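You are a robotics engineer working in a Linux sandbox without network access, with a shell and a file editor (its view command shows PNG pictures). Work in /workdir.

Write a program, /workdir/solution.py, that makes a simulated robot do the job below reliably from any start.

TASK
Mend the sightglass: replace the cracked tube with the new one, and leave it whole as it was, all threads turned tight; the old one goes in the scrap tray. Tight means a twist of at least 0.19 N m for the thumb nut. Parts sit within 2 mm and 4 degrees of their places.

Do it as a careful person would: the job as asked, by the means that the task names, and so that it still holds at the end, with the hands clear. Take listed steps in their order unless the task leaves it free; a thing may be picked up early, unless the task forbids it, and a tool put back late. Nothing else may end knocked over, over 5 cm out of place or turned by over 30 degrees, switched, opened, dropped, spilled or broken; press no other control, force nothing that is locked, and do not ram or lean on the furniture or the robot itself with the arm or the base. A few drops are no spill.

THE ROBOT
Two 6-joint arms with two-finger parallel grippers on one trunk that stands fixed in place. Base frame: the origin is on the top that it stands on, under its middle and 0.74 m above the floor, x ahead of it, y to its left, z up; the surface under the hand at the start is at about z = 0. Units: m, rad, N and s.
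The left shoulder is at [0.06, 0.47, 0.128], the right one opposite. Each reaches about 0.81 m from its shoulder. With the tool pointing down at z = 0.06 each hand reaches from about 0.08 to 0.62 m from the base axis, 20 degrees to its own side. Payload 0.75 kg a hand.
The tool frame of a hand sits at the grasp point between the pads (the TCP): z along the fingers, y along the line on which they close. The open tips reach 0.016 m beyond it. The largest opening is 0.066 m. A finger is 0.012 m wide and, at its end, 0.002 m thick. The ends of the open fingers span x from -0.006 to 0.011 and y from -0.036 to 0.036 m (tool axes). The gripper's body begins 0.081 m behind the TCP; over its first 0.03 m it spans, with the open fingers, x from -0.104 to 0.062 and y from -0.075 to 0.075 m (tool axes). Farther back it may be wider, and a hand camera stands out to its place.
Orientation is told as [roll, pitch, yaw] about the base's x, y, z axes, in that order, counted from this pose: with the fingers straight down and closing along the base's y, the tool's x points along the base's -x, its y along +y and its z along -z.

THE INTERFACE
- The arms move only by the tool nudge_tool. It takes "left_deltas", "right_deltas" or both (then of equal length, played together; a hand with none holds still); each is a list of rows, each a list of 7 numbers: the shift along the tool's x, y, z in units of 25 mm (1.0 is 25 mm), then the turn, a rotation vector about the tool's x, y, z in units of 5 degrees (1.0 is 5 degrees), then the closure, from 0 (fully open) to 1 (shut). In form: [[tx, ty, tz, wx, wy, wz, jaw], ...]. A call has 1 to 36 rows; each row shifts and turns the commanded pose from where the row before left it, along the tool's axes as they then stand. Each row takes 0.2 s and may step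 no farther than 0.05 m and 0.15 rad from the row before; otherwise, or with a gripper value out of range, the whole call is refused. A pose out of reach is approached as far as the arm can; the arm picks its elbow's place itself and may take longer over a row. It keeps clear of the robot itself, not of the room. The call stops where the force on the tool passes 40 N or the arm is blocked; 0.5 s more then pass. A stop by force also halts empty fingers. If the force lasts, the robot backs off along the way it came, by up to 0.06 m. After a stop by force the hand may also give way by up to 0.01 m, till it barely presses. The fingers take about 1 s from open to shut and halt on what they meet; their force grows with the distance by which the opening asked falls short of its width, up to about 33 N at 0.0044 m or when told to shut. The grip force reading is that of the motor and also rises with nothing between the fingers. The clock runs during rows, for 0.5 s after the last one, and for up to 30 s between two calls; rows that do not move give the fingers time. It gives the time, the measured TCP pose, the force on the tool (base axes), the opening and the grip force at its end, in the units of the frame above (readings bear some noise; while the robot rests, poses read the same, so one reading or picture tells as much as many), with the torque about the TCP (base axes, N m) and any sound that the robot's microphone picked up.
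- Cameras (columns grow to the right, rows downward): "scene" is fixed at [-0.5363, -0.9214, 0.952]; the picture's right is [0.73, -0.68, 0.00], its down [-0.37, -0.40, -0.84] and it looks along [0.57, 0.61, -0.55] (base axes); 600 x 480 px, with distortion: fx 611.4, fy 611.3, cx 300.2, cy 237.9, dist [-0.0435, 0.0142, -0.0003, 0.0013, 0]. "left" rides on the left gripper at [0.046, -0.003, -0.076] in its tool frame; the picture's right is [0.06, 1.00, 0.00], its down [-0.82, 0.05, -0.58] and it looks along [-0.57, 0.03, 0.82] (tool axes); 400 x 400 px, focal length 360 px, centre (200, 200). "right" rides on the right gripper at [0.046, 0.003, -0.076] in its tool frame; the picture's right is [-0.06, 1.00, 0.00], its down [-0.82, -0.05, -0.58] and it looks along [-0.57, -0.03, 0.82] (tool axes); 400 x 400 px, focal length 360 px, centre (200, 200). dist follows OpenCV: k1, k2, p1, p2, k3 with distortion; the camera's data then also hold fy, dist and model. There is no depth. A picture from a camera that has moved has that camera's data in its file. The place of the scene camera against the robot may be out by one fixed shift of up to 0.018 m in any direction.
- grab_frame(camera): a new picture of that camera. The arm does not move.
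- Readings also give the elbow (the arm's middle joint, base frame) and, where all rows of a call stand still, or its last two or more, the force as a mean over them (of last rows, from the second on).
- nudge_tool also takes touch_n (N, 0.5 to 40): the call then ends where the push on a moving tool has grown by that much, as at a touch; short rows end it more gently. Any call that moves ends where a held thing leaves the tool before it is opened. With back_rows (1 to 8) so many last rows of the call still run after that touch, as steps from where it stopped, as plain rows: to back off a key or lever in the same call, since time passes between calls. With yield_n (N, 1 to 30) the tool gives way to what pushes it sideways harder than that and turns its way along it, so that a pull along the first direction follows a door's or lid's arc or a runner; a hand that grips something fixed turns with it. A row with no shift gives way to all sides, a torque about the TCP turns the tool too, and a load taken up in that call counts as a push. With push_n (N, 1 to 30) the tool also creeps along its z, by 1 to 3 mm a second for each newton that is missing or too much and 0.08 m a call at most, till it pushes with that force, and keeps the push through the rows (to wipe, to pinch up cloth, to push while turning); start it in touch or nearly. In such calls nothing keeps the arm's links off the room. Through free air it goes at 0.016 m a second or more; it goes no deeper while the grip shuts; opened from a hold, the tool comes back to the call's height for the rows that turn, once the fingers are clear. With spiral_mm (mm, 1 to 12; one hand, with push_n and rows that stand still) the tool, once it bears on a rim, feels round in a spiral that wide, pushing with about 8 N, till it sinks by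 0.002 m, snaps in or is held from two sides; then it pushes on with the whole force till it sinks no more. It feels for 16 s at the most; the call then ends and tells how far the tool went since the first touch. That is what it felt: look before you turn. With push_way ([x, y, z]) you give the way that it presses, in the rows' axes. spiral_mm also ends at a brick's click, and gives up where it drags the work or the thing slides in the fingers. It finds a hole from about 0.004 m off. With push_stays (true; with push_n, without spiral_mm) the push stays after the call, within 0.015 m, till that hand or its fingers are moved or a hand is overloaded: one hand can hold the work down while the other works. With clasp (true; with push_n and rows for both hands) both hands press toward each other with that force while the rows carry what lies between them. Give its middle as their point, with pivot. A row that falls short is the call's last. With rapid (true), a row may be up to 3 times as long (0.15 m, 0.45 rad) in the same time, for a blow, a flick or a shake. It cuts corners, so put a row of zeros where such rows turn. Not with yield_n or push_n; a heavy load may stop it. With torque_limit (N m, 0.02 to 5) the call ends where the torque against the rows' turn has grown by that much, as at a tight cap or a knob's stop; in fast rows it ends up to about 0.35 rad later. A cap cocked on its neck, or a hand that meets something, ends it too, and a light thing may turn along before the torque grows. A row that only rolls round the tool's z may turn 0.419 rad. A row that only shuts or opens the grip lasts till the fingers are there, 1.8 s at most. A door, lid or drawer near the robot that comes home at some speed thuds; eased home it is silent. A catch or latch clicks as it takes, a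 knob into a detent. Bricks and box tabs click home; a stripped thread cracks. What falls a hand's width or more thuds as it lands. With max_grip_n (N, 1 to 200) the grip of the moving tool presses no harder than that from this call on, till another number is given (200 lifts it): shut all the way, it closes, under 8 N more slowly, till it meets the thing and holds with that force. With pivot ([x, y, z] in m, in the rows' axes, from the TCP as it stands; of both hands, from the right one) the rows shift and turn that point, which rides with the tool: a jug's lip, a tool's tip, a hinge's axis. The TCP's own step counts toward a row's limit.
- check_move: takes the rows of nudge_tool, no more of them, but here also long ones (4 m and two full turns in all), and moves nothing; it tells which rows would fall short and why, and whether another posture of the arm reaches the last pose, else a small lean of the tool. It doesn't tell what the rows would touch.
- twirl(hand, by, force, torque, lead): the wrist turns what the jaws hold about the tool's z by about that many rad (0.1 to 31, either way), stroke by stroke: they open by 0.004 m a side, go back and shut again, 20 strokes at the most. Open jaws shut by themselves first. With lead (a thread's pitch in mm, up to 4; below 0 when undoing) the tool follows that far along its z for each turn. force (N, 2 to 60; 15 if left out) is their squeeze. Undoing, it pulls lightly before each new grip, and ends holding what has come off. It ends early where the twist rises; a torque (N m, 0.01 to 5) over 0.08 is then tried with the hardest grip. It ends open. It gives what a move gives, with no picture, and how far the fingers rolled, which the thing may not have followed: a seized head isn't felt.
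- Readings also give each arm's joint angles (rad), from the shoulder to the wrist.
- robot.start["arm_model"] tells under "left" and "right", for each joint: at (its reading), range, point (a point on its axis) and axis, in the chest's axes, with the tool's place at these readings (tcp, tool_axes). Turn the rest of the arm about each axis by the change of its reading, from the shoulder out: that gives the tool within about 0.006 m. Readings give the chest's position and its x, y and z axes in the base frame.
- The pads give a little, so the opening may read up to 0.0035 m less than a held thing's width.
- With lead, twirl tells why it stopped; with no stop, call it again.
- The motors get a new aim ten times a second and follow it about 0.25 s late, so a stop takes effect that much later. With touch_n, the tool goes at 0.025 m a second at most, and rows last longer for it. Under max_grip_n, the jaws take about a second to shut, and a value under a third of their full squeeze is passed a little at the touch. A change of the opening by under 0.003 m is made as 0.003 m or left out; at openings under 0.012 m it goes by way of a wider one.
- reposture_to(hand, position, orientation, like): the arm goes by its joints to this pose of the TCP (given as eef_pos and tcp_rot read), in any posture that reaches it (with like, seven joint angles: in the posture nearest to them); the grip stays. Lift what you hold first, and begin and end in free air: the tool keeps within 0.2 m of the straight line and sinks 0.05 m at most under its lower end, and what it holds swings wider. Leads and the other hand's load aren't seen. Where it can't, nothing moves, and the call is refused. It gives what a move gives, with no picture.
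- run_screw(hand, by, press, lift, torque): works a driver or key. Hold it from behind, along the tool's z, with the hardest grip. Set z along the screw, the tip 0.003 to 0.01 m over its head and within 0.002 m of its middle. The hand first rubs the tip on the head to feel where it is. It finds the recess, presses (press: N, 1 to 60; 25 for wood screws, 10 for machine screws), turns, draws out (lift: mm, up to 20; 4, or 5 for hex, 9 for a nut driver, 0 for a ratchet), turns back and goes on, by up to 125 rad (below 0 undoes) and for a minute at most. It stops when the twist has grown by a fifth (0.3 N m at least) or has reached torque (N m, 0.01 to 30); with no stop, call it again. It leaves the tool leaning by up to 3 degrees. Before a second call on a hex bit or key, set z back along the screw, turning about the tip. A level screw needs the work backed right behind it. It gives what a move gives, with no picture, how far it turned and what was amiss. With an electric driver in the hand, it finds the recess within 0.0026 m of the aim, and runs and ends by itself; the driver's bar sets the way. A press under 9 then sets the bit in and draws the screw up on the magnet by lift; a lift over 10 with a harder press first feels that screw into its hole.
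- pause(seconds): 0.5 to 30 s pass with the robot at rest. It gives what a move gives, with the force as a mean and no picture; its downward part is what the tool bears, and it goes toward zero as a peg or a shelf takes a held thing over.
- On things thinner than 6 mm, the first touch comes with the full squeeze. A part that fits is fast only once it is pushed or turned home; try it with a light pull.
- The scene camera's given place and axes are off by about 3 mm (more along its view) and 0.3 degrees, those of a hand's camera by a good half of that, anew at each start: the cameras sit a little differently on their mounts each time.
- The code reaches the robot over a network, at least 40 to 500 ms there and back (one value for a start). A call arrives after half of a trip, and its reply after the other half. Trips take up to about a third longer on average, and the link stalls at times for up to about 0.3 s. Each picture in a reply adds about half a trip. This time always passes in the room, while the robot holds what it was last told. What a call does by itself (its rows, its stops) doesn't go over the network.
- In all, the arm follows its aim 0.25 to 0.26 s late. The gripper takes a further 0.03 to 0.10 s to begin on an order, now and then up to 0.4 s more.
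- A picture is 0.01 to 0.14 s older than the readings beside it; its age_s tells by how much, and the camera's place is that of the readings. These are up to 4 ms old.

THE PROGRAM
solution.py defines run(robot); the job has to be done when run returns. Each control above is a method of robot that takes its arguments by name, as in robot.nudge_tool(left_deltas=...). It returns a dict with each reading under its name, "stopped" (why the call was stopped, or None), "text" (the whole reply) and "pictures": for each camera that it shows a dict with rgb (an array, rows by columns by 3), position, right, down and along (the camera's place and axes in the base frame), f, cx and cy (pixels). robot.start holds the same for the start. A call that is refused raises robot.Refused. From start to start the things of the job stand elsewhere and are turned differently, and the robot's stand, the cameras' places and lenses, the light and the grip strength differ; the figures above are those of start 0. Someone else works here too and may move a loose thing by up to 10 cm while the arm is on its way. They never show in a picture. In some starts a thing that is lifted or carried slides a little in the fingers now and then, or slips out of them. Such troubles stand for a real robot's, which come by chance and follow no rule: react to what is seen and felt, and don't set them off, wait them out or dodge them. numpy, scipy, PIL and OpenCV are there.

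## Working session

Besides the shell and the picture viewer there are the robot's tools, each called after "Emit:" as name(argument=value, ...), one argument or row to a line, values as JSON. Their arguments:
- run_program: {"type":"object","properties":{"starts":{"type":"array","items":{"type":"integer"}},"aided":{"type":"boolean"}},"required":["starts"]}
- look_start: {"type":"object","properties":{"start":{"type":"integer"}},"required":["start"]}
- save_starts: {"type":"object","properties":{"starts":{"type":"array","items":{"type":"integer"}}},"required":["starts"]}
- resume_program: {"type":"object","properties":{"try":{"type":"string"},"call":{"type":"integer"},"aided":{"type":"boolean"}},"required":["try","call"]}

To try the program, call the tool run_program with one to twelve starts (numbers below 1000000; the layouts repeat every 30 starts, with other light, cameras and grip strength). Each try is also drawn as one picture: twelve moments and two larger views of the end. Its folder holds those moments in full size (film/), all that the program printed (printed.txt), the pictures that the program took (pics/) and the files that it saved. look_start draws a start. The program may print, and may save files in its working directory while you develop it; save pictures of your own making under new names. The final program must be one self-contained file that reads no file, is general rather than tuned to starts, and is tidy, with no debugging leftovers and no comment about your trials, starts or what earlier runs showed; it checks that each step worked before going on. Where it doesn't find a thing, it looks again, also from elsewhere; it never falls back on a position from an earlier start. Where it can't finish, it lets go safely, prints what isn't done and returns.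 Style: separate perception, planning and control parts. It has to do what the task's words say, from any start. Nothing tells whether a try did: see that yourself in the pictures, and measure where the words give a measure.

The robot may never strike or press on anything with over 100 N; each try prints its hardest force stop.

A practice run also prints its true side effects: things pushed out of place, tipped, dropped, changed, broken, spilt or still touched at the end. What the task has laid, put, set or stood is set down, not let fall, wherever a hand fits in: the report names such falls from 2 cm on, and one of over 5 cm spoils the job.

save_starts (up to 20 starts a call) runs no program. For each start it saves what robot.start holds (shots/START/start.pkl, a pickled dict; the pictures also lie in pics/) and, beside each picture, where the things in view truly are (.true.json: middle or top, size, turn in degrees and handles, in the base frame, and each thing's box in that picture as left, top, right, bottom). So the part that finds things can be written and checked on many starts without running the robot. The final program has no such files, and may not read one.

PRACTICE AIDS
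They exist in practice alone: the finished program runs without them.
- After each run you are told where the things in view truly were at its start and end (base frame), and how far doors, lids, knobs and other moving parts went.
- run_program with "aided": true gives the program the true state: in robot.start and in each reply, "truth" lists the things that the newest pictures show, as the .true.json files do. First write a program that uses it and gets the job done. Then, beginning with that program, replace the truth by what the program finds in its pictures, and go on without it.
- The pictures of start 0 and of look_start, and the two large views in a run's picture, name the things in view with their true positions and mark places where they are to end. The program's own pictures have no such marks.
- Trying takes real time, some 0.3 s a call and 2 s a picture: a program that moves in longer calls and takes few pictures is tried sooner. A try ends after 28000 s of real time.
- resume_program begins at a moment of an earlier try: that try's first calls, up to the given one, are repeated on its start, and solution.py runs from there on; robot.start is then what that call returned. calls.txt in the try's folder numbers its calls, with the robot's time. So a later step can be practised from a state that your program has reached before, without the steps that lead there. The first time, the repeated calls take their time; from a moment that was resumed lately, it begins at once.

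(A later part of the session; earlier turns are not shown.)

```bash
cd /workdir && wc -l src/*.py dev/*.py && cat build.sh && cat src/10_geometry.py src/20_parts.py
```

```text
   190 src/10_geometry.py
   155 src/20_parts.py
   253 src/30_perception.py
   105 src/35_finding.py
    75 src/40_planning.py
   336 src/50_arm.py
   290 src/60_skills.py
   137 src/70_job.py
    66 dev/base.py
    46 dev/bundle.py
    69 dev/devtools.py
    31 dev/exp1.py
    29 dev/exp2.py
    21 dev/exp3.py
    40 dev/exp4.py
    27 dev/exp5.py
    18 dev/exp6.py
    19 dev/exp7.py
    11 dev/exp8.py
    18 dev/exp9.py
    44 dev/expbase.py
    12 dev/layouts.py
  1610 dev/lib.py
    26 dev/model0.py
    11 dev/mont.py
    34 dev/off.py
    15 dev/plot.py
    27 dev/pre224.py
     9 dev/t1.py
    17 dev/t2.py
    20 dev/t3.py
    12 dev/t4.py
    49 dev/t5.py
    54 dev/trace.py
   131 dev/vis0.py
  4007 total
#!/bin/bash
cd /workdir; if [ -z "$1" ]; then cat src/*.py > solution.py; else cat src/*.py dev/devtools.py "$@" > solution.py; fi; cat src/*.py dev/devtools.py > dev/lib.py; python3 -m py_compile solution.py
import cv2
import numpy as np
from scipy import ndimage
from scipy.spatial.transform import Rotation

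# --------------------------------------------------------------------------------------
# Geometry
# --------------------------------------------------------------------------------------

MM = 0.001
DEG = np.pi / 180
FINGERS_DOWN = np.diag([-1.0, 1.0, -1.0])
BLUE_LINE = 2


def rot(vector):
    return cv2.Rodrigues(np.asarray(vector, float))[0]


def rotvec(matrix):
    return Rotation.from_matrix(matrix).as_rotvec()


def pose(position=(0, 0, 0), axes=None):
    T = np.eye(4)
    T[:3, 3] = position
    if axes is not None:
        T[:3, :3] = axes
    return T


def inverse(T):
    return pose(-T[:3, :3].T @ T[:3, 3], T[:3, :3].T)


def apply(T, points):
    return np.asarray(points) @ T[:3, :3].T + T[:3, 3]


def orthonormal(matrix):
    u, _, v = np.linalg.svd(np.asarray(matrix, float))
    return u @ v


def upright(x, y, z=0.0, yaw=0.0):
    return pose((x, y, z), rot((0, 0, yaw)))


def pointing_down(position, yaw):
    return pose(position, rot((0, 0, yaw)) @ FINGERS_DOWN)


def raised(T, height):
    return pose((0, 0, height)) @ T


def at_height(T, z):
    return raised(T, z - T[2, 3])


def displaced(T, step):
    """T shifted by step[:3] and turned about its own origin by step[3:], in outer axes."""
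    return pose(T[:3, 3] + step[:3], rot(step[3:]) @ T[:3, :3])


def gap(start, goal):
    """The step that displaces start to goal."""
    return np.r_[goal[:3, 3] - start[:3, 3], rotvec(goal[:3, :3] @ start[:3, :3].T)]


def heading(T):
    """Turn about the vertical, for parts and for a hand that points down alike."""
    return np.arctan2(-T[0, 1], T[1, 1])


def tilt(T):
    return np.arccos(min(1.0, abs(T[2, 2])))


def wrapped(angle, period=2 * np.pi):
    return (angle + period / 2) % period - period / 2


def direction(angle):
    return np.array([np.cos(angle), np.sin(angle), 0.0])


def grid(centre, reach, step):
    """Places on a level square round centre."""
    x, y = np.meshgrid(*[np.arange(-r, r + step / 2, step) for r in np.broadcast_to(reach, 2)])
    return np.c_[x.ravel(), y.ravel(), 0 * x.ravel()] + centre


def spread(shift, turn):
    """Six standard deviations of a pose, each given as one number or as three."""
    return np.r_[np.broadcast_to(shift, 3), np.broadcast_to(turn, 3)] + 1e-7


class Shape:
    """A rigid thing made of parallel cylinders, with the edges that show in pictures.

    solids   (x, y, inner radius, outer radius, bottom, top): these hide what lies behind
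    circles  (x, y, radius, z, contrast)
    walls    (x, y, radius, bottom, top, contrast): the two outlines of a cylinder
    lines    (from, to, contrast)
    blocks   (outward normals, offsets): convex lumps, which do so too
    contrast is +1 where the outside is brighter, -1 where it is darker, 0 for either, and
    BLUE_LINE for a printed line.
    """

    def __init__(self, solids=(), circles=(), walls=(), lines=(), blocks=(), opaque=True):
        self.solids, self.circles, self.walls = list(solids), list(circles), list(walls)
        self.lines, self.blocks, self.opaque = list(lines), list(blocks), opaque

    def __add__(self, other):
        return Shape(self.solids + other.solids, self.circles + other.circles,
                     self.walls + other.walls, self.lines + other.lines,
                     self.blocks + other.blocks, self.opaque and other.opaque)

    def distance(self, points):
        """How far each point is from the thing, with its bores counted as filled."""
        x, y, z = np.asarray(points).T
        gaps = [np.maximum(np.hypot(x - cx, y - cy) - outer, np.maximum(z0 - z, z - z1))
                for cx, cy, _, outer, z0, z1 in self.solids]
        gaps += [(points @ normals.T - offsets).max(1) for normals, offsets in self.blocks]
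        return np.min(gaps, axis=0)

    def hull(self):
        """Points round the rims of the solids."""
        ring = np.array([direction(a) for a in np.arange(0, 360, 15) * DEG])
        return np.concatenate([ring * outer + (x, y, z) for x, y, _, outer, *ends in self.solids
                               for z in ends])

    def edges(self, eye, step):
        """Points on the edges as seen from eye: place, tangent, outward way, contrast."""
        runs = [(np.zeros((0, 3)), 0, 0, 0)]
        for x, y, r, z, contrast in self.circles:
            a = np.linspace(0, 2 * np.pi, max(16, int(2 * np.pi * r / step)), endpoint=False)
            out = np.c_[np.cos(a), np.sin(a), 0 * a]
            runs.append((out * r + (x, y, z), np.cross((0, 0, 1), out), out, contrast))
        for x, y, r, z0, z1, contrast in self.walls:
            dx, dy = eye[0] - x, eye[1] - y
            half = np.arccos(r / max(np.hypot(dx, dy), r))
            n = max(2, int((z1 - z0) / step))
            rise = np.outer(z0 + (z1 - z0) * (np.arange(n) + 0.5) / n, (0, 0, 1))
            for side in (half, -half):
                out = direction(np.arctan2(dy, dx) + side)
                runs.append((rise + out * r + (x, y, 0), (0, 0, 1), out, contrast))
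        for a, b, contrast in self.lines:
            way = np.subtract(b, a)
            n = max(2, int(np.linalg.norm(way) / step))
            along = way / np.linalg.norm(way)
            runs.append((a + np.outer((np.arange(n) + 0.5) / n, way), along,
                         np.cross(along, (0, 0, 1)), contrast))
        points, tangents, outward = (
            np.concatenate([np.broadcast_to(run[k], run[0].shape) for run in runs])
            for k in range(3))
        return points, tangents, outward, np.concatenate([np.full(len(r[0]), r[3]) for r in runs])

    def hides(self, points, eye, skin=0.3 * MM):
        """Which points lie behind this thing, as seen from eye."""
        ray = eye - points
        rise = np.where(abs(ray[:, 2]) < 1e-9, 1e-9, ray[:, 2])
        run = (ray[:, :2] ** 2).sum(1) + 1e-12
        hidden = np.zeros(len(points), bool)
        for x, y, inner, outer, z0, z1 in self.solids if self.opaque else ():
            a, b = (z0 + skin - points[:, 2]) / rise, (z1 - skin - points[:, 2]) / rise
            first, last = np.clip(np.minimum(a, b), 0, 1), np.clip(np.maximum(a, b), 0, 1)
            origin = points[:, :2] - (x, y)
            closest = np.clip(-(origin * ray[:, :2]).sum(1) / run, first, last)
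            near, enter, leave = (np.hypot(*(origin + ray[:, :2] * t[:, None]).T)
                                  for t in (closest, first, last))
            in_wall = np.maximum(enter, leave) > inner + skin * (inner > 0)
            hidden |= (last > first) & (near < outer - skin) & in_wall
        for normals, offsets in self.blocks:
            outside, closing = points @ normals.T - offsets + skin, -ray @ normals.T
            crossing = outside / np.where(abs(closing) < 1e-9, 1e-9, closing)
            first = np.where(closing >= 0, crossing, 0).max(1)
            hidden |= np.where(closing < 0, crossing, 1).min(1) > np.maximum(first, 0)
        return hidden


class Body:
    """A shape at a pose. With a spread, a fit to pictures may move it by about that much."""

    def __init__(self, shape, T, spread=None):
        self.shape, self.T, self.spread = shape, T, spread
        self.support = 0.0
        self.points = 0
        self.information = None


# --------------------------------------------------------------------------------------
# The parts. Each has its origin in the middle of its foot.
# --------------------------------------------------------------------------------------

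ROD_PLACES = [0.044 * direction(k * 120 * DEG) for k in range(3)]
ROD_TOP = 0.160
LOWER_SEAL_SEAT, TUBE_SEAT, UPPER_SEAL_SEAT = 0.058, 0.061, 0.129
FLANGE_SEAT, NUT_SEAT, THREAD_START = 0.136, 0.146, 0.152


def polygon(corners, contrast=0):
    return Shape(lines=[(corners[k - 1], corners[k], contrast) for k in range(len(corners))])


def box(half_x, half_y, top):
    corners = [(x * half_x, y * half_y, top) for x, y in ((1, 1), (-1, 1), (-1, -1), (1, -1))]
    block = np.r_[np.eye(3), -np.eye(3)[:2]], np.array([half_x, half_y, top, half_x, half_y])
    return polygon(corners) + Shape(blocks=[block])


def nut_shape():
    r, neck, top = 0.0124, 0.0235, 0.036
    return Shape([(0, 0, 0, r, neck, top), (0, 0, 0, 0.0068, 0, neck), (0, 0, 0, 0.009, 0, 0.003)],
                 [(0, 0, r, top, 1), (0, 0, r, neck, 1), (0, 0, 0.009, 0.001, 0)],
                 [(0, 0, r, neck, top, 1), (0, 0, 0.0068, 0.003, neck, 0)])


def flange_shape():
    bore, lip, rim = 0.0173, 0.0252, 0.0539
    return Shape([(0, 0, bore, rim, 0.005, 0.011), (0, 0, bore, 0.0193, 0.011, 0.030),
                  (0, 0, bore, lip, 0.030, 0.0337)],
                 [(0, 0, rim, 0.011, 0), (0, 0, rim, 0.005, 0), (0, 0, lip, 0.0337, 0),
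                  (0, 0, bore, 0.0337, 1)]
                 + [(x, y, 0.0034, 0.011, 0) for x, y, _ in ROD_PLACES])


def stand_shape():
    rim, rod, shelf = 0.0539, 0.0029, 0.0594
    rods = Shape([(x, y, 0, rod, shelf, ROD_TOP) for x, y, _ in ROD_PLACES],
                 [(x, y, rod, ROD_TOP - 0.0003, 0) for x, y, _ in ROD_PLACES],
                 [(x, y, rod, shelf, ROD_TOP, 0) for x, y, _ in ROD_PLACES])
    return rods + box(0.0601, 0.0697, 0.006) + Shape(
        [(0, 0, 0, rim, 0.0535, shelf), (0, 0, 0, 0.02, 0, 0.0535)], [(0, 0, rim, shelf, 0)])


def seal_shape(lid_up):
    hole, skirt, outer, top = 0.0179, 0.0225, 0.025, 0.011
    lid = (top - 0.003, top) if lid_up else (0, 0.003)
    return Shape([(0, 0, skirt, outer, 0, top), (0, 0, hole, outer, *lid)],
                 [(0, 0, outer, top, 1), (0, 0, outer, 0, 1), (0, 0, hole, lid[1], -1),
                  (0, 0, hole, lid[0], -1)])


def tube_shape(clear):
    inner, outer, top = 0.0183, 0.0219, 0.0755
    rings = [(0, 0, outer, z, BLUE_LINE) for z in (0.0147, 0.038, 0.0623)]
    return Shape([(0, 0, inner, outer, 0, top)],
                 [(0, 0, outer, top, 0), (0, 0, outer, 0, 0)] + (rings if clear else []),
                 [(0, 0, outer, 0, top, 0)], opaque=not clear)


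def leaflet_shape():
    half, front, ridge, top = 0.21, -0.096, 0.055, 0.265
    face = np.array([0, -top, ridge - front]) / np.hypot(top, ridge - front)
    normals = np.array([face, (1, 0, 0), (-1, 0, 0), (0, 1, 0), (0, 0, 1)])
    corners = [(-half, front, 0.004), (half, front, 0.004), (half, ridge, top), (-half, ridge, top)]
    offsets = np.array([face @ corners[0], half, half, -front, top])
    return polygon(corners) + Shape(blocks=[(normals, offsets)])


NUT, FLANGE, STAND = nut_shape(), flange_shape(), stand_shape()
NEW_TUBE, OLD_TUBE = tube_shape(True), tube_shape(False)
UPPER_SEAL, LOWER_SEAL = seal_shape(True), seal_shape(False)
TRAY, LEAFLET = box(0.0746, 0.0597, 0.036), leaflet_shape()
MAST = Shape([(0, 0, 0, 0.047, 0, 0.05), (0, 0, 0, 0.033, 0, 0.11)]
             + [(0.023 - z / 3, 0, 0, 0.025, z, z + 0.05) for z in np.arange(0.11, 0.5, 0.05)])
ARM_BASE = Shape([(0, 0, 0, 0.10, 0, 0.02), (0, 0, 0, 0.062, 0, 0.18)])

# The outline of one finger as its camera sees it, in tool axes, from its gripping face.
FINGER = np.array([[17.3, 23.8, -30.0], [8.2, 3.1, 16.5], [8.2, 0.0, 16.5],
                   [-1.5, 0.0, 16.5], [-21.7, 5.7, -40.0]]) * MM
FINGER_TIP = 0.0165
JAW_TRAVEL = 0.066


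def finger_outlines(opening):
    return [FINGER * (1, side, 1) + (0, side * opening / 2, 0) for side in (-1, 1)]


def fingers_shape(opening):
    return Shape(lines=[(outline[k], outline[k + 1], 0)
                        for outline in finger_outlines(opening) for k in (0, 2, 3)])


def hand_hull(opening):
    """Points on the fingers and under the gripper's body, in tool axes."""
    tip, root = np.linspace((8, 3, 16), (-2, 3, 16), 5), np.linspace((25, 45, -81), (-36, 45, -81), 5)
    finger = np.linspace(tip, root, 12).reshape(-1, 3) * MM + (0, opening / 2, 0)
    return np.concatenate([finger, finger * (1, -1, 1),
                           grid((-0.021, 0, -0.081), (0.083, 0.075), 0.015),
                           grid((-0.025, 0, -0.115), (0.105, 0.075), 0.03)])


class Part(Body):
    """A thing that the hands handle, with the way it is gripped.

    The TCP stands height above its foot and offset from its axis, in tool axes. The jaws
    come down with the given opening and read width when they hold it.
    """

    GRIPS = {NUT: (0.039, (0, 0, 0), 0.036, 0.0245),
             FLANGE: (0.036, (0, 0, 0), 0.066, 0.0483),
             NEW_TUBE: (0.075, (0, 0, 0), 0.058, 0.0427),
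             OLD_TUBE: (0.075, (0, 0, 0), 0.056, 0.0427),
             UPPER_SEAL: (0.0225, (-0.0033, 0.0215, 0), 0.022, 0.007),
             LOWER_SEAL: (0.0215, (-0.0033, 0.0235, 0), 0.014, 0.0025)}

    def __init__(self, name, shape, T):
        super().__init__(shape, T)
        self.name = name
        self.height, self.offset, self.opening, self.width = self.GRIPS[shape]
        self.hold = None

    def grip_pose(self, yaw, T=None):
        """The tool's pose for gripping the part where it is, or where it would be at T."""
        middle = apply(self.T if T is None else T, (0, 0, self.height))
        return pointing_down(middle, yaw) @ pose(self.offset)


class Glass:
    """The sight glass with each of its parts in its seat."""

    def __init__(self, stand):
        self.stand = Body(STAND, stand)
        self.lower_seal = Part("lower seal", LOWER_SEAL, raised(stand, LOWER_SEAL_SEAT))
        self.tube = Part("cracked tube", OLD_TUBE, raised(stand, TUBE_SEAT))
        self.upper_seal = Part("upper seal", UPPER_SEAL, raised(stand, UPPER_SEAL_SEAT))
        self.flange = Part("top flange", FLANGE, raised(stand, FLANGE_SEAT))
        self.nuts = [Part("thumb nut", NUT, self.on_rod(k, NUT_SEAT)) for k in range(3)]
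        self.rod_yaws = heading(stand) + np.arange(3) * 120 * DEG
        self.seated = [self.lower_seal, self.tube, self.upper_seal, self.flange, *self.nuts]

    def on_rod(self, k, z):
        return self.stand.T @ pose(ROD_PLACES[k] + (0, 0, z))

    def bodies(self):
        return [self.stand, *self.seated]

    def remove(self, part):
        self.seated.remove(part)

    def add(self, part):
        self.seated.append(part)
```

```bash
cd /workdir && cat src/30_perception.py src/35_finding.py src/40_planning.py
```

```text
# --------------------------------------------------------------------------------------
# Perception: fitting shapes to the edges in pictures
# --------------------------------------------------------------------------------------

def camera_pose(picture):
    axes = np.array([picture["right"], picture["down"], picture["along"]]).T
    return pose(picture["position"], orthonormal(axes))


class View:
    """A picture with its camera's pose. With a spread, a fit may correct that pose."""

    def __init__(self, picture, T=None, spread=None):
        self.rgb = np.asarray(picture["rgb"])
        self.T = camera_pose(picture) if T is None else T
        self.spread = spread
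        self.information = None
        self.focal = np.array([picture["f"], picture.get("fy", picture["f"])])
        self.centre = np.array([picture["cx"], picture["cy"]]) - 0.5
        if "dist" in picture:
            K = np.eye(3)
            K[:2, :2], K[:2, 2] = np.diag(self.focal), self.centre
            self.rgb = cv2.undistort(self.rgb, K, np.asarray(picture["dist"], float))
        self.tone = cv2.GaussianBlur(16 * np.sqrt(self.rgb.astype(np.float32) + 4), (0, 0), 0.8)
        self.gx = cv2.Sobel(self.tone, cv2.CV_32F, 1, 0, scale=1 / 8)
        self.gy = cv2.Sobel(self.tone, cv2.CV_32F, 0, 1, scale=1 / 8)
        blueness = self.tone @ np.float32([-0.4, -0.6, 1.0])
        self.blue = blueness - cv2.GaussianBlur(blueness, (0, 0), 3.0)
        self.clear = np.zeros(self.rgb.shape[:2], np.uint8)
        self.clear[3:-3, 3:-3] = 1

    def local(self, points):
        return (np.asarray(points) - self.T[:3, 3]) @ self.T[:3, :3]

    def project(self, points):
        X = self.local(points)
        return X[..., :2] / np.maximum(X[..., 2:], 1e-3) * self.focal + self.centre

    def rays(self, pixels):
        flat = (np.asarray(pixels) - self.centre) / self.focal
        return np.concatenate([flat, np.ones_like(flat[..., :1])], -1) @ self.T[:3, :3].T

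    def on_plane(self, pixels, z):
        ray = self.rays(pixels)
        return self.T[:3, 3] + ray * (z - self.T[2, 3]) / np.minimum(ray[..., 2:], -1e-3)

    def index(self, points):
        """Row and column of each point; what is out of the picture falls on its border."""
        X = self.local(points)
        pixels = X[..., :2] / np.maximum(X[..., 2:], 1e-3) * self.focal + self.centre + 0.5
        pixels = np.clip(pixels * (X[..., 2:] > 0.02), 0, np.array(self.clear.shape[::-1]) - 1)
        return pixels[..., 1].astype(int), pixels[..., 0].astype(int)

    def shows(self, points):
        """Which points fall on the part of the picture that the fingers leave free."""
        return self.clear[self.index(points)] > 0

    def shade(self, points):
        return np.median(self.rgb[self.index(points)].mean(-1))

    def mask_fingers(self, tool, opening):
        height = self.clear.shape[0]
        covered = np.zeros_like(self.clear)
        for side, outline in zip((-1, 1), finger_outlines(opening)):
            u = self.project(apply(tool, outline))
            outer, lower = u[0] + 3 * (u[0] - u[1]), u[4] + 2 * (u[4] - u[3])
            corner = (outer[0] + side * height, 3 * height)
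            cv2.fillPoly(covered, [np.round([outer, *u, lower, corner]).astype(np.int32)], 1)
        self.clear[cv2.dilate(covered, np.ones((7, 7), np.uint8)) > 0] = 0

    def edge_candidates(self, pixels, normals, contrast, reach):
        """Offsets and strengths of the edges that cross each normal within reach pixels."""
        t = np.arange(-reach, reach + 0.01, 0.5)
        tangents = np.c_[-normals[:, 1], normals[:, 0]]
        across = along = blue = 0
        for k in (-1.5, 0, 1.5):
            at = pixels[:, None] + normals[:, None] * t[:, None] + k * tangents[:, None]
            at = at.astype(np.float32)
            gx, gy, line = (cv2.remap(g, at[..., 0], at[..., 1], cv2.INTER_LINEAR) / 3
                            for g in (self.gx, self.gy, self.blue))
            blue = blue + line
            across = across + gx * normals[:, None, :1] + gy * normals[:, None, 1:]
            along = along + gx * tangents[:, None, :1] + gy * tangents[:, None, 1:]
        strength = np.sqrt((across ** 2).mean(2))
        fitting = np.sqrt((along ** 2).mean(2)) < 0.5 * strength + 0.3
        fitting &= across.mean(2) * contrast[:, None] >= 0
        printed = contrast == BLUE_LINE
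        strength[printed], fitting[printed] = blue[printed], True
        a, b, c = strength[:, :-2], strength[:, 1:-1], strength[:, 2:]
        peak = (b > a) & (b >= c) & (b > 0.5) & fitting[:, 1:-1]
        offset = t[1:-1] + 0.25 * (a - c) / np.minimum(a - 2 * b + c, -1e-6)
        return np.where(peak, offset, 0), np.where(peak, b ** 2 / (b ** 2 + 4), 0)


class Outline:
    """The edge points of one body that a view should show."""

    def __init__(self, view, body, others=(), spacing=5.0, clipped=True):
        eye = view.T[:3, 3]
        distance = np.linalg.norm(body.T[:3, 3] - eye)
        step = np.clip(spacing * distance / view.focal[0], 0.8 * MM, 8 * MM)
        own, tangents, outward, contrast = body.shape.edges(apply(inverse(body.T), eye), step)
        points = apply(body.T, own)
        keep = view.shows(points) | (not clipped)
        for other in {body, *others}:
            back = inverse(other.T)
            keep &= ~other.shape.hides(apply(back, points), apply(back, eye))
        self.view, self.body = view, body
        self.own, self.contrast, points = own[keep], contrast[keep], points[keep]
        self.pixels = view.project(points)
        t, o = (view.project(points + 1e-4 * v[keep] @ body.T[:3, :3].T) - self.pixels
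                for v in (tangents, outward))
        normals = np.c_[t[:, 1], -t[:, 0]] / (np.linalg.norm(t, axis=1)[:, None] + 1e-12)
        self.normals = normals * np.where((normals * o).sum(1) < 0, -1, 1)[:, None]
        self.offsets = self.strengths = None

    def search(self, reach):
        self.offsets, self.strengths = self.view.edge_candidates(
            self.pixels, self.normals, self.contrast, reach)

    def match(self, sigma):
        """Each point's distance to its edge, the trust in that, and its pixels per metre."""
        view, points = self.view, apply(self.body.T, self.own)
        moved = ((view.project(points) - self.pixels) * self.normals).sum(1)
        miss = self.offsets - moved[:, None]
        weight = self.strengths * np.exp(-0.5 * (miss / sigma) ** 2)
        if sigma < 2.5:
            weight = weight * (weight == weight.max(1, keepdims=True))
        total = weight.sum(1)
        X, n = view.local(points), self.normals * view.focal
        depth = np.maximum(X[:, 2:], 1e-3)
        slope = np.c_[n, -(n * X[:, :2] / depth).sum(1)] / depth @ view.T[:3, :3].T
        return (weight * miss).sum(1) / (total + 1e-9), total / (total + 0.15), slope, points


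def fit(views, bodies, blur=4.0, anchors=None, screens=()):
    """Move all views and bodies that have a spread until the edges agree.

    blur is how many pixels the first guess may be off by; anchors are the poses that the
    spreads refer to, where these differ from the first guess; screens only hide edges.
    """
    free = [item for item in [*views, *bodies] if item.spread is not None]
    anchors = {**{item: item.T for item in free}, **(anchors or {})}
    columns = {item: slice(6 * k, 6 * k + 6) for k, item in enumerate(free)}
    prior = np.concatenate([np.zeros(0)] + [item.spread ** -2.0 for item in free])
    stages = [s for s in (12.0, 8.0, 5.0, 3.0, 2.0, 1.4) if s <= blur] + [1.0, 1.0]
    for sigma in stages:
        outlines = [Outline(view, body, [*bodies, *screens]) for view in views for body in bodies]
        outlines = [outline for outline in outlines if len(outline.own)]
        for outline in outlines:
            outline.search(int(3 * sigma) + 2)
        for _ in range(4):
            H, g = np.zeros((len(prior), len(prior))), np.zeros(len(prior))
            trusts = {body: [np.zeros(0)] for body in bodies}
            for outline in outlines:
                miss, trust, slope, points = outline.match(sigma)
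                trusts[outline.body].append(trust)
                J = np.zeros((len(miss), len(prior)))
                for item, sign in ((outline.view, -1), (outline.body, 1)):
                    if item in columns:
                        lever = np.cross(points - item.T[:3, 3], slope)
                        J[:, columns[item]] = sign * np.c_[slope, lever]
                weight = trust / (4 * sigma ** 2)
                H += J.T @ (J * weight[:, None])
                g += J.T @ (weight * miss)
            if not free:
                break
            strayed = np.concatenate([gap(anchors[item], item.T) for item in free])
            step = np.linalg.solve(H + np.diag(prior), g - prior * strayed)
            for item in free:
                item.T = displaced(item.T, step[columns[item]])
                item.information = H[columns[item], columns[item]]
    for body in bodies:
        trust = np.concatenate(trusts[body])
        body.points, body.support = len(trust), trust.sum() / max(len(trust), 1)


def support(bodies):
    return sum(b.support * b.points for b in bodies) / max(1, sum(b.points for b in bodies))


class EdgeMap:
    """Edge strength of a view by direction, blurred, for scoring many guesses quickly."""

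    BINS = 24

    def __init__(self, view, blur=1.5):
        power = (view.gx ** 2 + view.gy ** 2).mean(2)
        angle = np.arctan2(view.gy.mean(2), view.gx.mean(2))

        def soften(power, share=1.0):
            m = (power / (power + 9) * share * view.clear).astype(np.float32)
            m = cv2.GaussianBlur(cv2.dilate(m, None), (0, 0), blur)
            return m - cv2.GaussianBlur(m, (0, 0), 8 * blur)

        maps = [soften(power, np.maximum(0, np.cos(angle - 2 * np.pi * k / self.BINS)) ** 8)
                for k in range(self.BINS)]
        either = np.maximum(maps, np.roll(maps, self.BINS // 2, 0))
        self.maps = np.concatenate([maps, either, [soften(view.blue.clip(0) ** 2)]])

    def layers(self, normals, contrast, roll=0.0):
        angle = np.arctan2(normals[:, 1], normals[:, 0]) + roll + np.pi * (contrast < 0)
        layer = np.round(angle / (2 * np.pi) * self.BINS).astype(int) % self.BINS
        return np.where(contrast == BLUE_LINE, 2 * self.BINS, layer + self.BINS * (contrast == 0))

    def best_shift(self, pixels, layers, reach):
        """The shift of all pixels, up to reach, that puts most of them on their edges."""
        height, width = self.maps.shape[1:]
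        total = np.zeros((2 * reach + 1, 2 * reach + 1), np.float32)
        for (x, y), layer in zip(np.round(pixels).astype(int) - reach, layers):
            x0, y0 = max(x, 0), max(y, 0)
            x1, y1 = min(x + 2 * reach + 1, width), min(y + 2 * reach + 1, height)
            if x1 > x0 and y1 > y0:
                total[y0 - y:y1 - y, x0 - x:x1 - x] += self.maps[layer, y0:y1, x0:x1]
        row, column = np.unravel_index(total.argmax(), total.shape)
        return total[row, column] / max(len(pixels), 1), np.array([column, row]) - reach


def align_roughly(view, bodies, item, reach, scales=(1.0,), rolls=(0.0,)):
    """Slide the bodies' outline over the picture and move item, a view or body, to match."""
    shown = bodies if item is view else [item]
    outlines = [Outline(view, body, bodies, spacing=8.0) for body in shown]
    pixels, normals, contrast = (np.concatenate([getattr(o, name) for o in outlines])
                                 for name in ("pixels", "normals", "contrast"))
    if len(pixels) < 10:
        return
    edges, middle, found = EdgeMap(view), pixels.mean(0), []
    for scale in scales:
        for roll in rolls:
            warped = (pixels - middle) @ (scale * rot((0, 0, roll))[:2, :2]).T + middle
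            score, shift = edges.best_shift(warped, edges.layers(normals, contrast, roll), reach)
            found.append((score, warped + shift))
    target = max(found, key=lambda f: f[0])[1]
    anchor = item.T

    def misses(step):
        item.T = displaced(anchor, step * item.spread)
        seen = np.concatenate([view.project(apply(o.body.T, o.own)) for o in outlines])
        return np.r_[(seen - target).ravel() / np.sqrt(len(target)), step]

    misses(least_squares(misses, np.zeros(6))[0])


def least_squares(misses, x, rounds=5):
    """Gauss-Newton on parameters of about unit size; gives the solution and its covariance."""
    for _ in range(rounds):
        r = misses(x)
        J = np.array([misses(x + 1e-3 * e) - r for e in np.eye(len(x))]).T / 1e-3
        covariance = np.linalg.inv(J.T @ J)
        x = x - covariance @ J.T @ r
    return x, covariance


# --------------------------------------------------------------------------------------
# Perception: searching pictures for things
# --------------------------------------------------------------------------------------

TABLE_CELLS = (61, 101)
TABLE = grid((0.15, 0.1, 0), (0.3, 0.5), 0.01)
SURE = 0.5


def outline_scores(view, edges, bodies, places):
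    """How well the edges agree with the bodies, when these are shifted to each place."""
    scores = np.zeros(len(places))
    tile = 0.3 * np.linalg.norm(places - view.T[:3, 3], axis=1).min()
    tiles = np.floor((places[:, :2] - places[:, :2].min(0)) / tile) @ (1, 1000)
    for key in np.unique(tiles):
        members = np.flatnonzero(tiles == key)
        middle = places[members].mean(0)
        if view.local(middle)[2] < 0.03:
            continue
        moved = [Body(body.shape, pose(middle) @ body.T) for body in bodies]
        outlines = [Outline(view, body, moved, spacing=7.0, clipped=False) for body in moved]
        points = np.concatenate([apply(o.body.T, o.own) for o in outlines])
        layers = np.concatenate([edges.layers(o.normals, o.contrast) for o in outlines])
        rows, columns = view.index(points + (places[members] - middle)[:, None])
        scores[members] = (edges.maps[layers, rows, columns] * view.clear[rows, columns]).mean(1)
    return scores


def search(views, build, places, turns=(np.eye(3),), count=3, blur=1.5, apart=0.015):
    """The best few poses, from places and turns, for the bodies that build makes of a pose."""
    maps = [EdgeMap(view, blur) for view in views]
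    scores = np.array([sum(outline_scores(view, edges, build(pose(axes=turn)), places)
                           for view, edges in zip(views, maps)) for turn in turns])
    best, found = scores.max(0), []
    for _ in range(count):
        k = best.argmax()
        found.append((best[k], pose(places[k], turns[scores[:, k].argmax()])))
        best[np.linalg.norm(places - places[k], axis=1) < apart] = -np.inf
    return found


def yaws(first, last, step):
    return [rot((0, 0, yaw * DEG)) for yaw in np.arange(first, last, step)]


def coloured_places(view, hues, z, count=3):
    """Where the largest patches of a strong colour lie, if they are at height z."""
    hsv = cv2.cvtColor(cv2.GaussianBlur(view.rgb, (0, 0), 0.8), cv2.COLOR_RGB2HSV).astype(float)
    mask = ((2 * hsv[..., 0] - hues[0]) % 360 < hues[1] - hues[0]) & (hsv[..., 1] > 110)
    labels, n = ndimage.label(ndimage.binary_closing(mask & (hsv[..., 2] > 35), iterations=2))
    sizes = np.bincount(labels.ravel(), minlength=2)[1:]
    places = [view.on_plane(np.array(ndimage.center_of_mass(labels == k + 1))[::-1], z)
              for k in np.argsort(-sizes)[:10] if sizes[k] >= 8]
    return [place * (1, 1, 0) for place in places if np.hypot(*place[:2]) < 0.8][:count]


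def bare_table(views, things, centre):
    """For each place of TABLE, how far round it some view shows nothing but plain table."""
    bare = np.zeros(len(TABLE), bool)
    for view in views:
        seen, at = view.shows(TABLE), view.index(TABLE)
        for thing in things:
            back = inverse(thing.T)
            seen &= ~thing.shape.hides(apply(back, TABLE + (0, 0, MM)), apply(back, view.T[:3, 3]))
        sample = seen & (np.linalg.norm(TABLE - centre, axis=1) < 0.3)
        if sample.sum() > 50:
            colour = cv2.GaussianBlur(view.tone, (0, 0), 1.0)[at]
            ratio = colour / np.median(colour[sample], axis=0)
            edge = np.sqrt((view.gx ** 2 + view.gy ** 2).mean(2))[at]
            bare |= seen & (abs(ratio.mean(1) - 1) < 0.15) & (np.ptp(ratio, axis=1) < 0.05) & (edge < 3)
    bare = ndimage.median_filter(bare.reshape(TABLE_CELLS[::-1]), 3)
    return 0.01 * ndimage.distance_transform_edt(np.pad(bare, 1))[1:-1, 1:-1].ravel()


def find_standing(views, shape, places, screens, count=3):
    """Bodies of this shape that stand upright at one of the places, the surest first."""
    def build(T):
        return [Body(shape, T)]

    found = []
    for _, T in search(views, build, places, count=count, blur=1.2, apart=0.02):
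        body = Body(shape, T, spread((3 * MM, 3 * MM, 1.5 * MM), (0.2 * DEG, 0.2 * DEG, 0)))
        fit(views, [body], 3.0, screens=screens)
        if shape is FLANGE:
            turns = [body.T[:3, :3] @ turn for turn in yaws(-60, 60, 2)]
            body.T = search(views, build, body.T[None, :3, 3], turns, count=1, blur=1.0)[0][1]
            body.spread[5] = 3 * DEG
            fit(views, [body], 2.0, screens=screens)
        if body.points > 25:
            found.append(body)
    return sorted(found, key=lambda body: -body.support)


def seal_clings(view, tube):
    """Whether a dark ring stands out on both sides of the tube's foot."""
    eye = apply(inverse(tube.T), view.T[:3, 3])
    for side in (-1, 1):
        arc = np.array([direction(np.arctan2(eye[1], eye[0]) + side * a * DEG) for a in range(62, 80, 2)])
        ring = min(view.shade(apply(tube.T, r * arc + (0, 0, z)))
                   for r in (0.0235, 0.025) for z in (0.007, 0.001, -0.005))
        if ring > 0.55 * view.shade(apply(tube.T, 0.033 * arc)):
            return False
    return True


# --------------------------------------------------------------------------------------
# Planning: room for the hands, routes, grips and places to put things
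# --------------------------------------------------------------------------------------

ANY_YAW = np.arange(0, 360, 15) * DEG


class Unfinished(Exception):
    """A step that could not be done."""


class Bench:
    """What stands where."""

    def __init__(self, hands):
        self.things = [Body(MAST, np.eye(4))]
        self.things += [Body(ARM_BASE, upright(*hand.chain.points[0, :2])) for hand in hands]
        self.bare_within = None

    def without(self, *things):
        return [thing for thing in self.things if thing not in things]

    def clearance(self, points, *ignored):
        return min(thing.shape.distance(apply(inverse(thing.T), points)).min()
                   for thing in self.without(*ignored))


def route(bench, hand, goal):
    """Poses that lead to goal over all that is in the way, and no higher than they must."""
    hull = hand.hull()
    stations = [hand.T, *hand.stations(hand.T, at_height(goal, hand.T[2, 3]), 0.022, 0.13)]
    needs = []
    for T in stations:
        z = 0.095 + (T[2, 3] - apply(T, hull)[:, 2].min())
        while z < 0.33 and bench.clearance(apply(at_height(T, z), hull), hand.load) < 0.014:
            z += 0.006
        needs.append(z)
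    needs = ndimage.maximum_filter1d(needs, 3)
    needs[[0, -1]] = np.maximum(needs[[0, -1]], (hand.T[2, 3], goal[2, 3]))
    heights = np.minimum(np.maximum.accumulate(needs), np.maximum.accumulate(needs[::-1])[::-1])
    apart = np.abs(np.subtract.outer(*[np.arange(len(needs))] * 2))
    heights = (heights - 0.015 * apart).max(1)
    return [at_height(T, z) for T, z in zip(stations, heights)] + [goal]


def best_pose(bench, hand, poses, hull, *ignored, room=0.025):
    """Of these poses the one that leaves the hand enough room and needs the least roll."""
    def merit(T):
        clearance = min(bench.clearance(apply(T, hull), *ignored), room)
        return clearance - 0.002 * abs(hand.roll_at(T) - hand.q[5])

    for T in sorted(poses, key=merit, reverse=True):
        if abs(hand.roll_at(T)) < 2.7 and hand.reaches(raised(T, 0.07)) and hand.keeps_clear(T):
            return T
    raise Unfinished(f"the {hand.side} hand cannot get to {np.round(poses[0][:3, 3], 3)}")


def parking_spot(bench, hands, part, near):
    """A bare place close to near, where each of the hands can put the part down and take it."""
    hull = part.shape.hull()
    places = TABLE[bench.bare_within > np.hypot(*hull[:, :2].T).max() + 0.012]
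    for room in (0.05, 0.025):
        for place in sorted(places, key=lambda place: np.linalg.norm(place[:2] - near[:2])):
            spot = pose(place)
            if not all(0.2 < hand.radius(spot) < 0.53 for hand in hands):
                continue
            if bench.clearance(hull + place, part) < room:
                continue
            free = [bench.clearance(apply(part.grip_pose(yaw, spot), hand_hull(JAW_TRAVEL)), part)
                    > 0.015 for yaw in ANY_YAW[::2]]
            if np.mean(free) > 10 * room:
                return spot
    raise Unfinished(f"there is no free place for the {part.name}")
```

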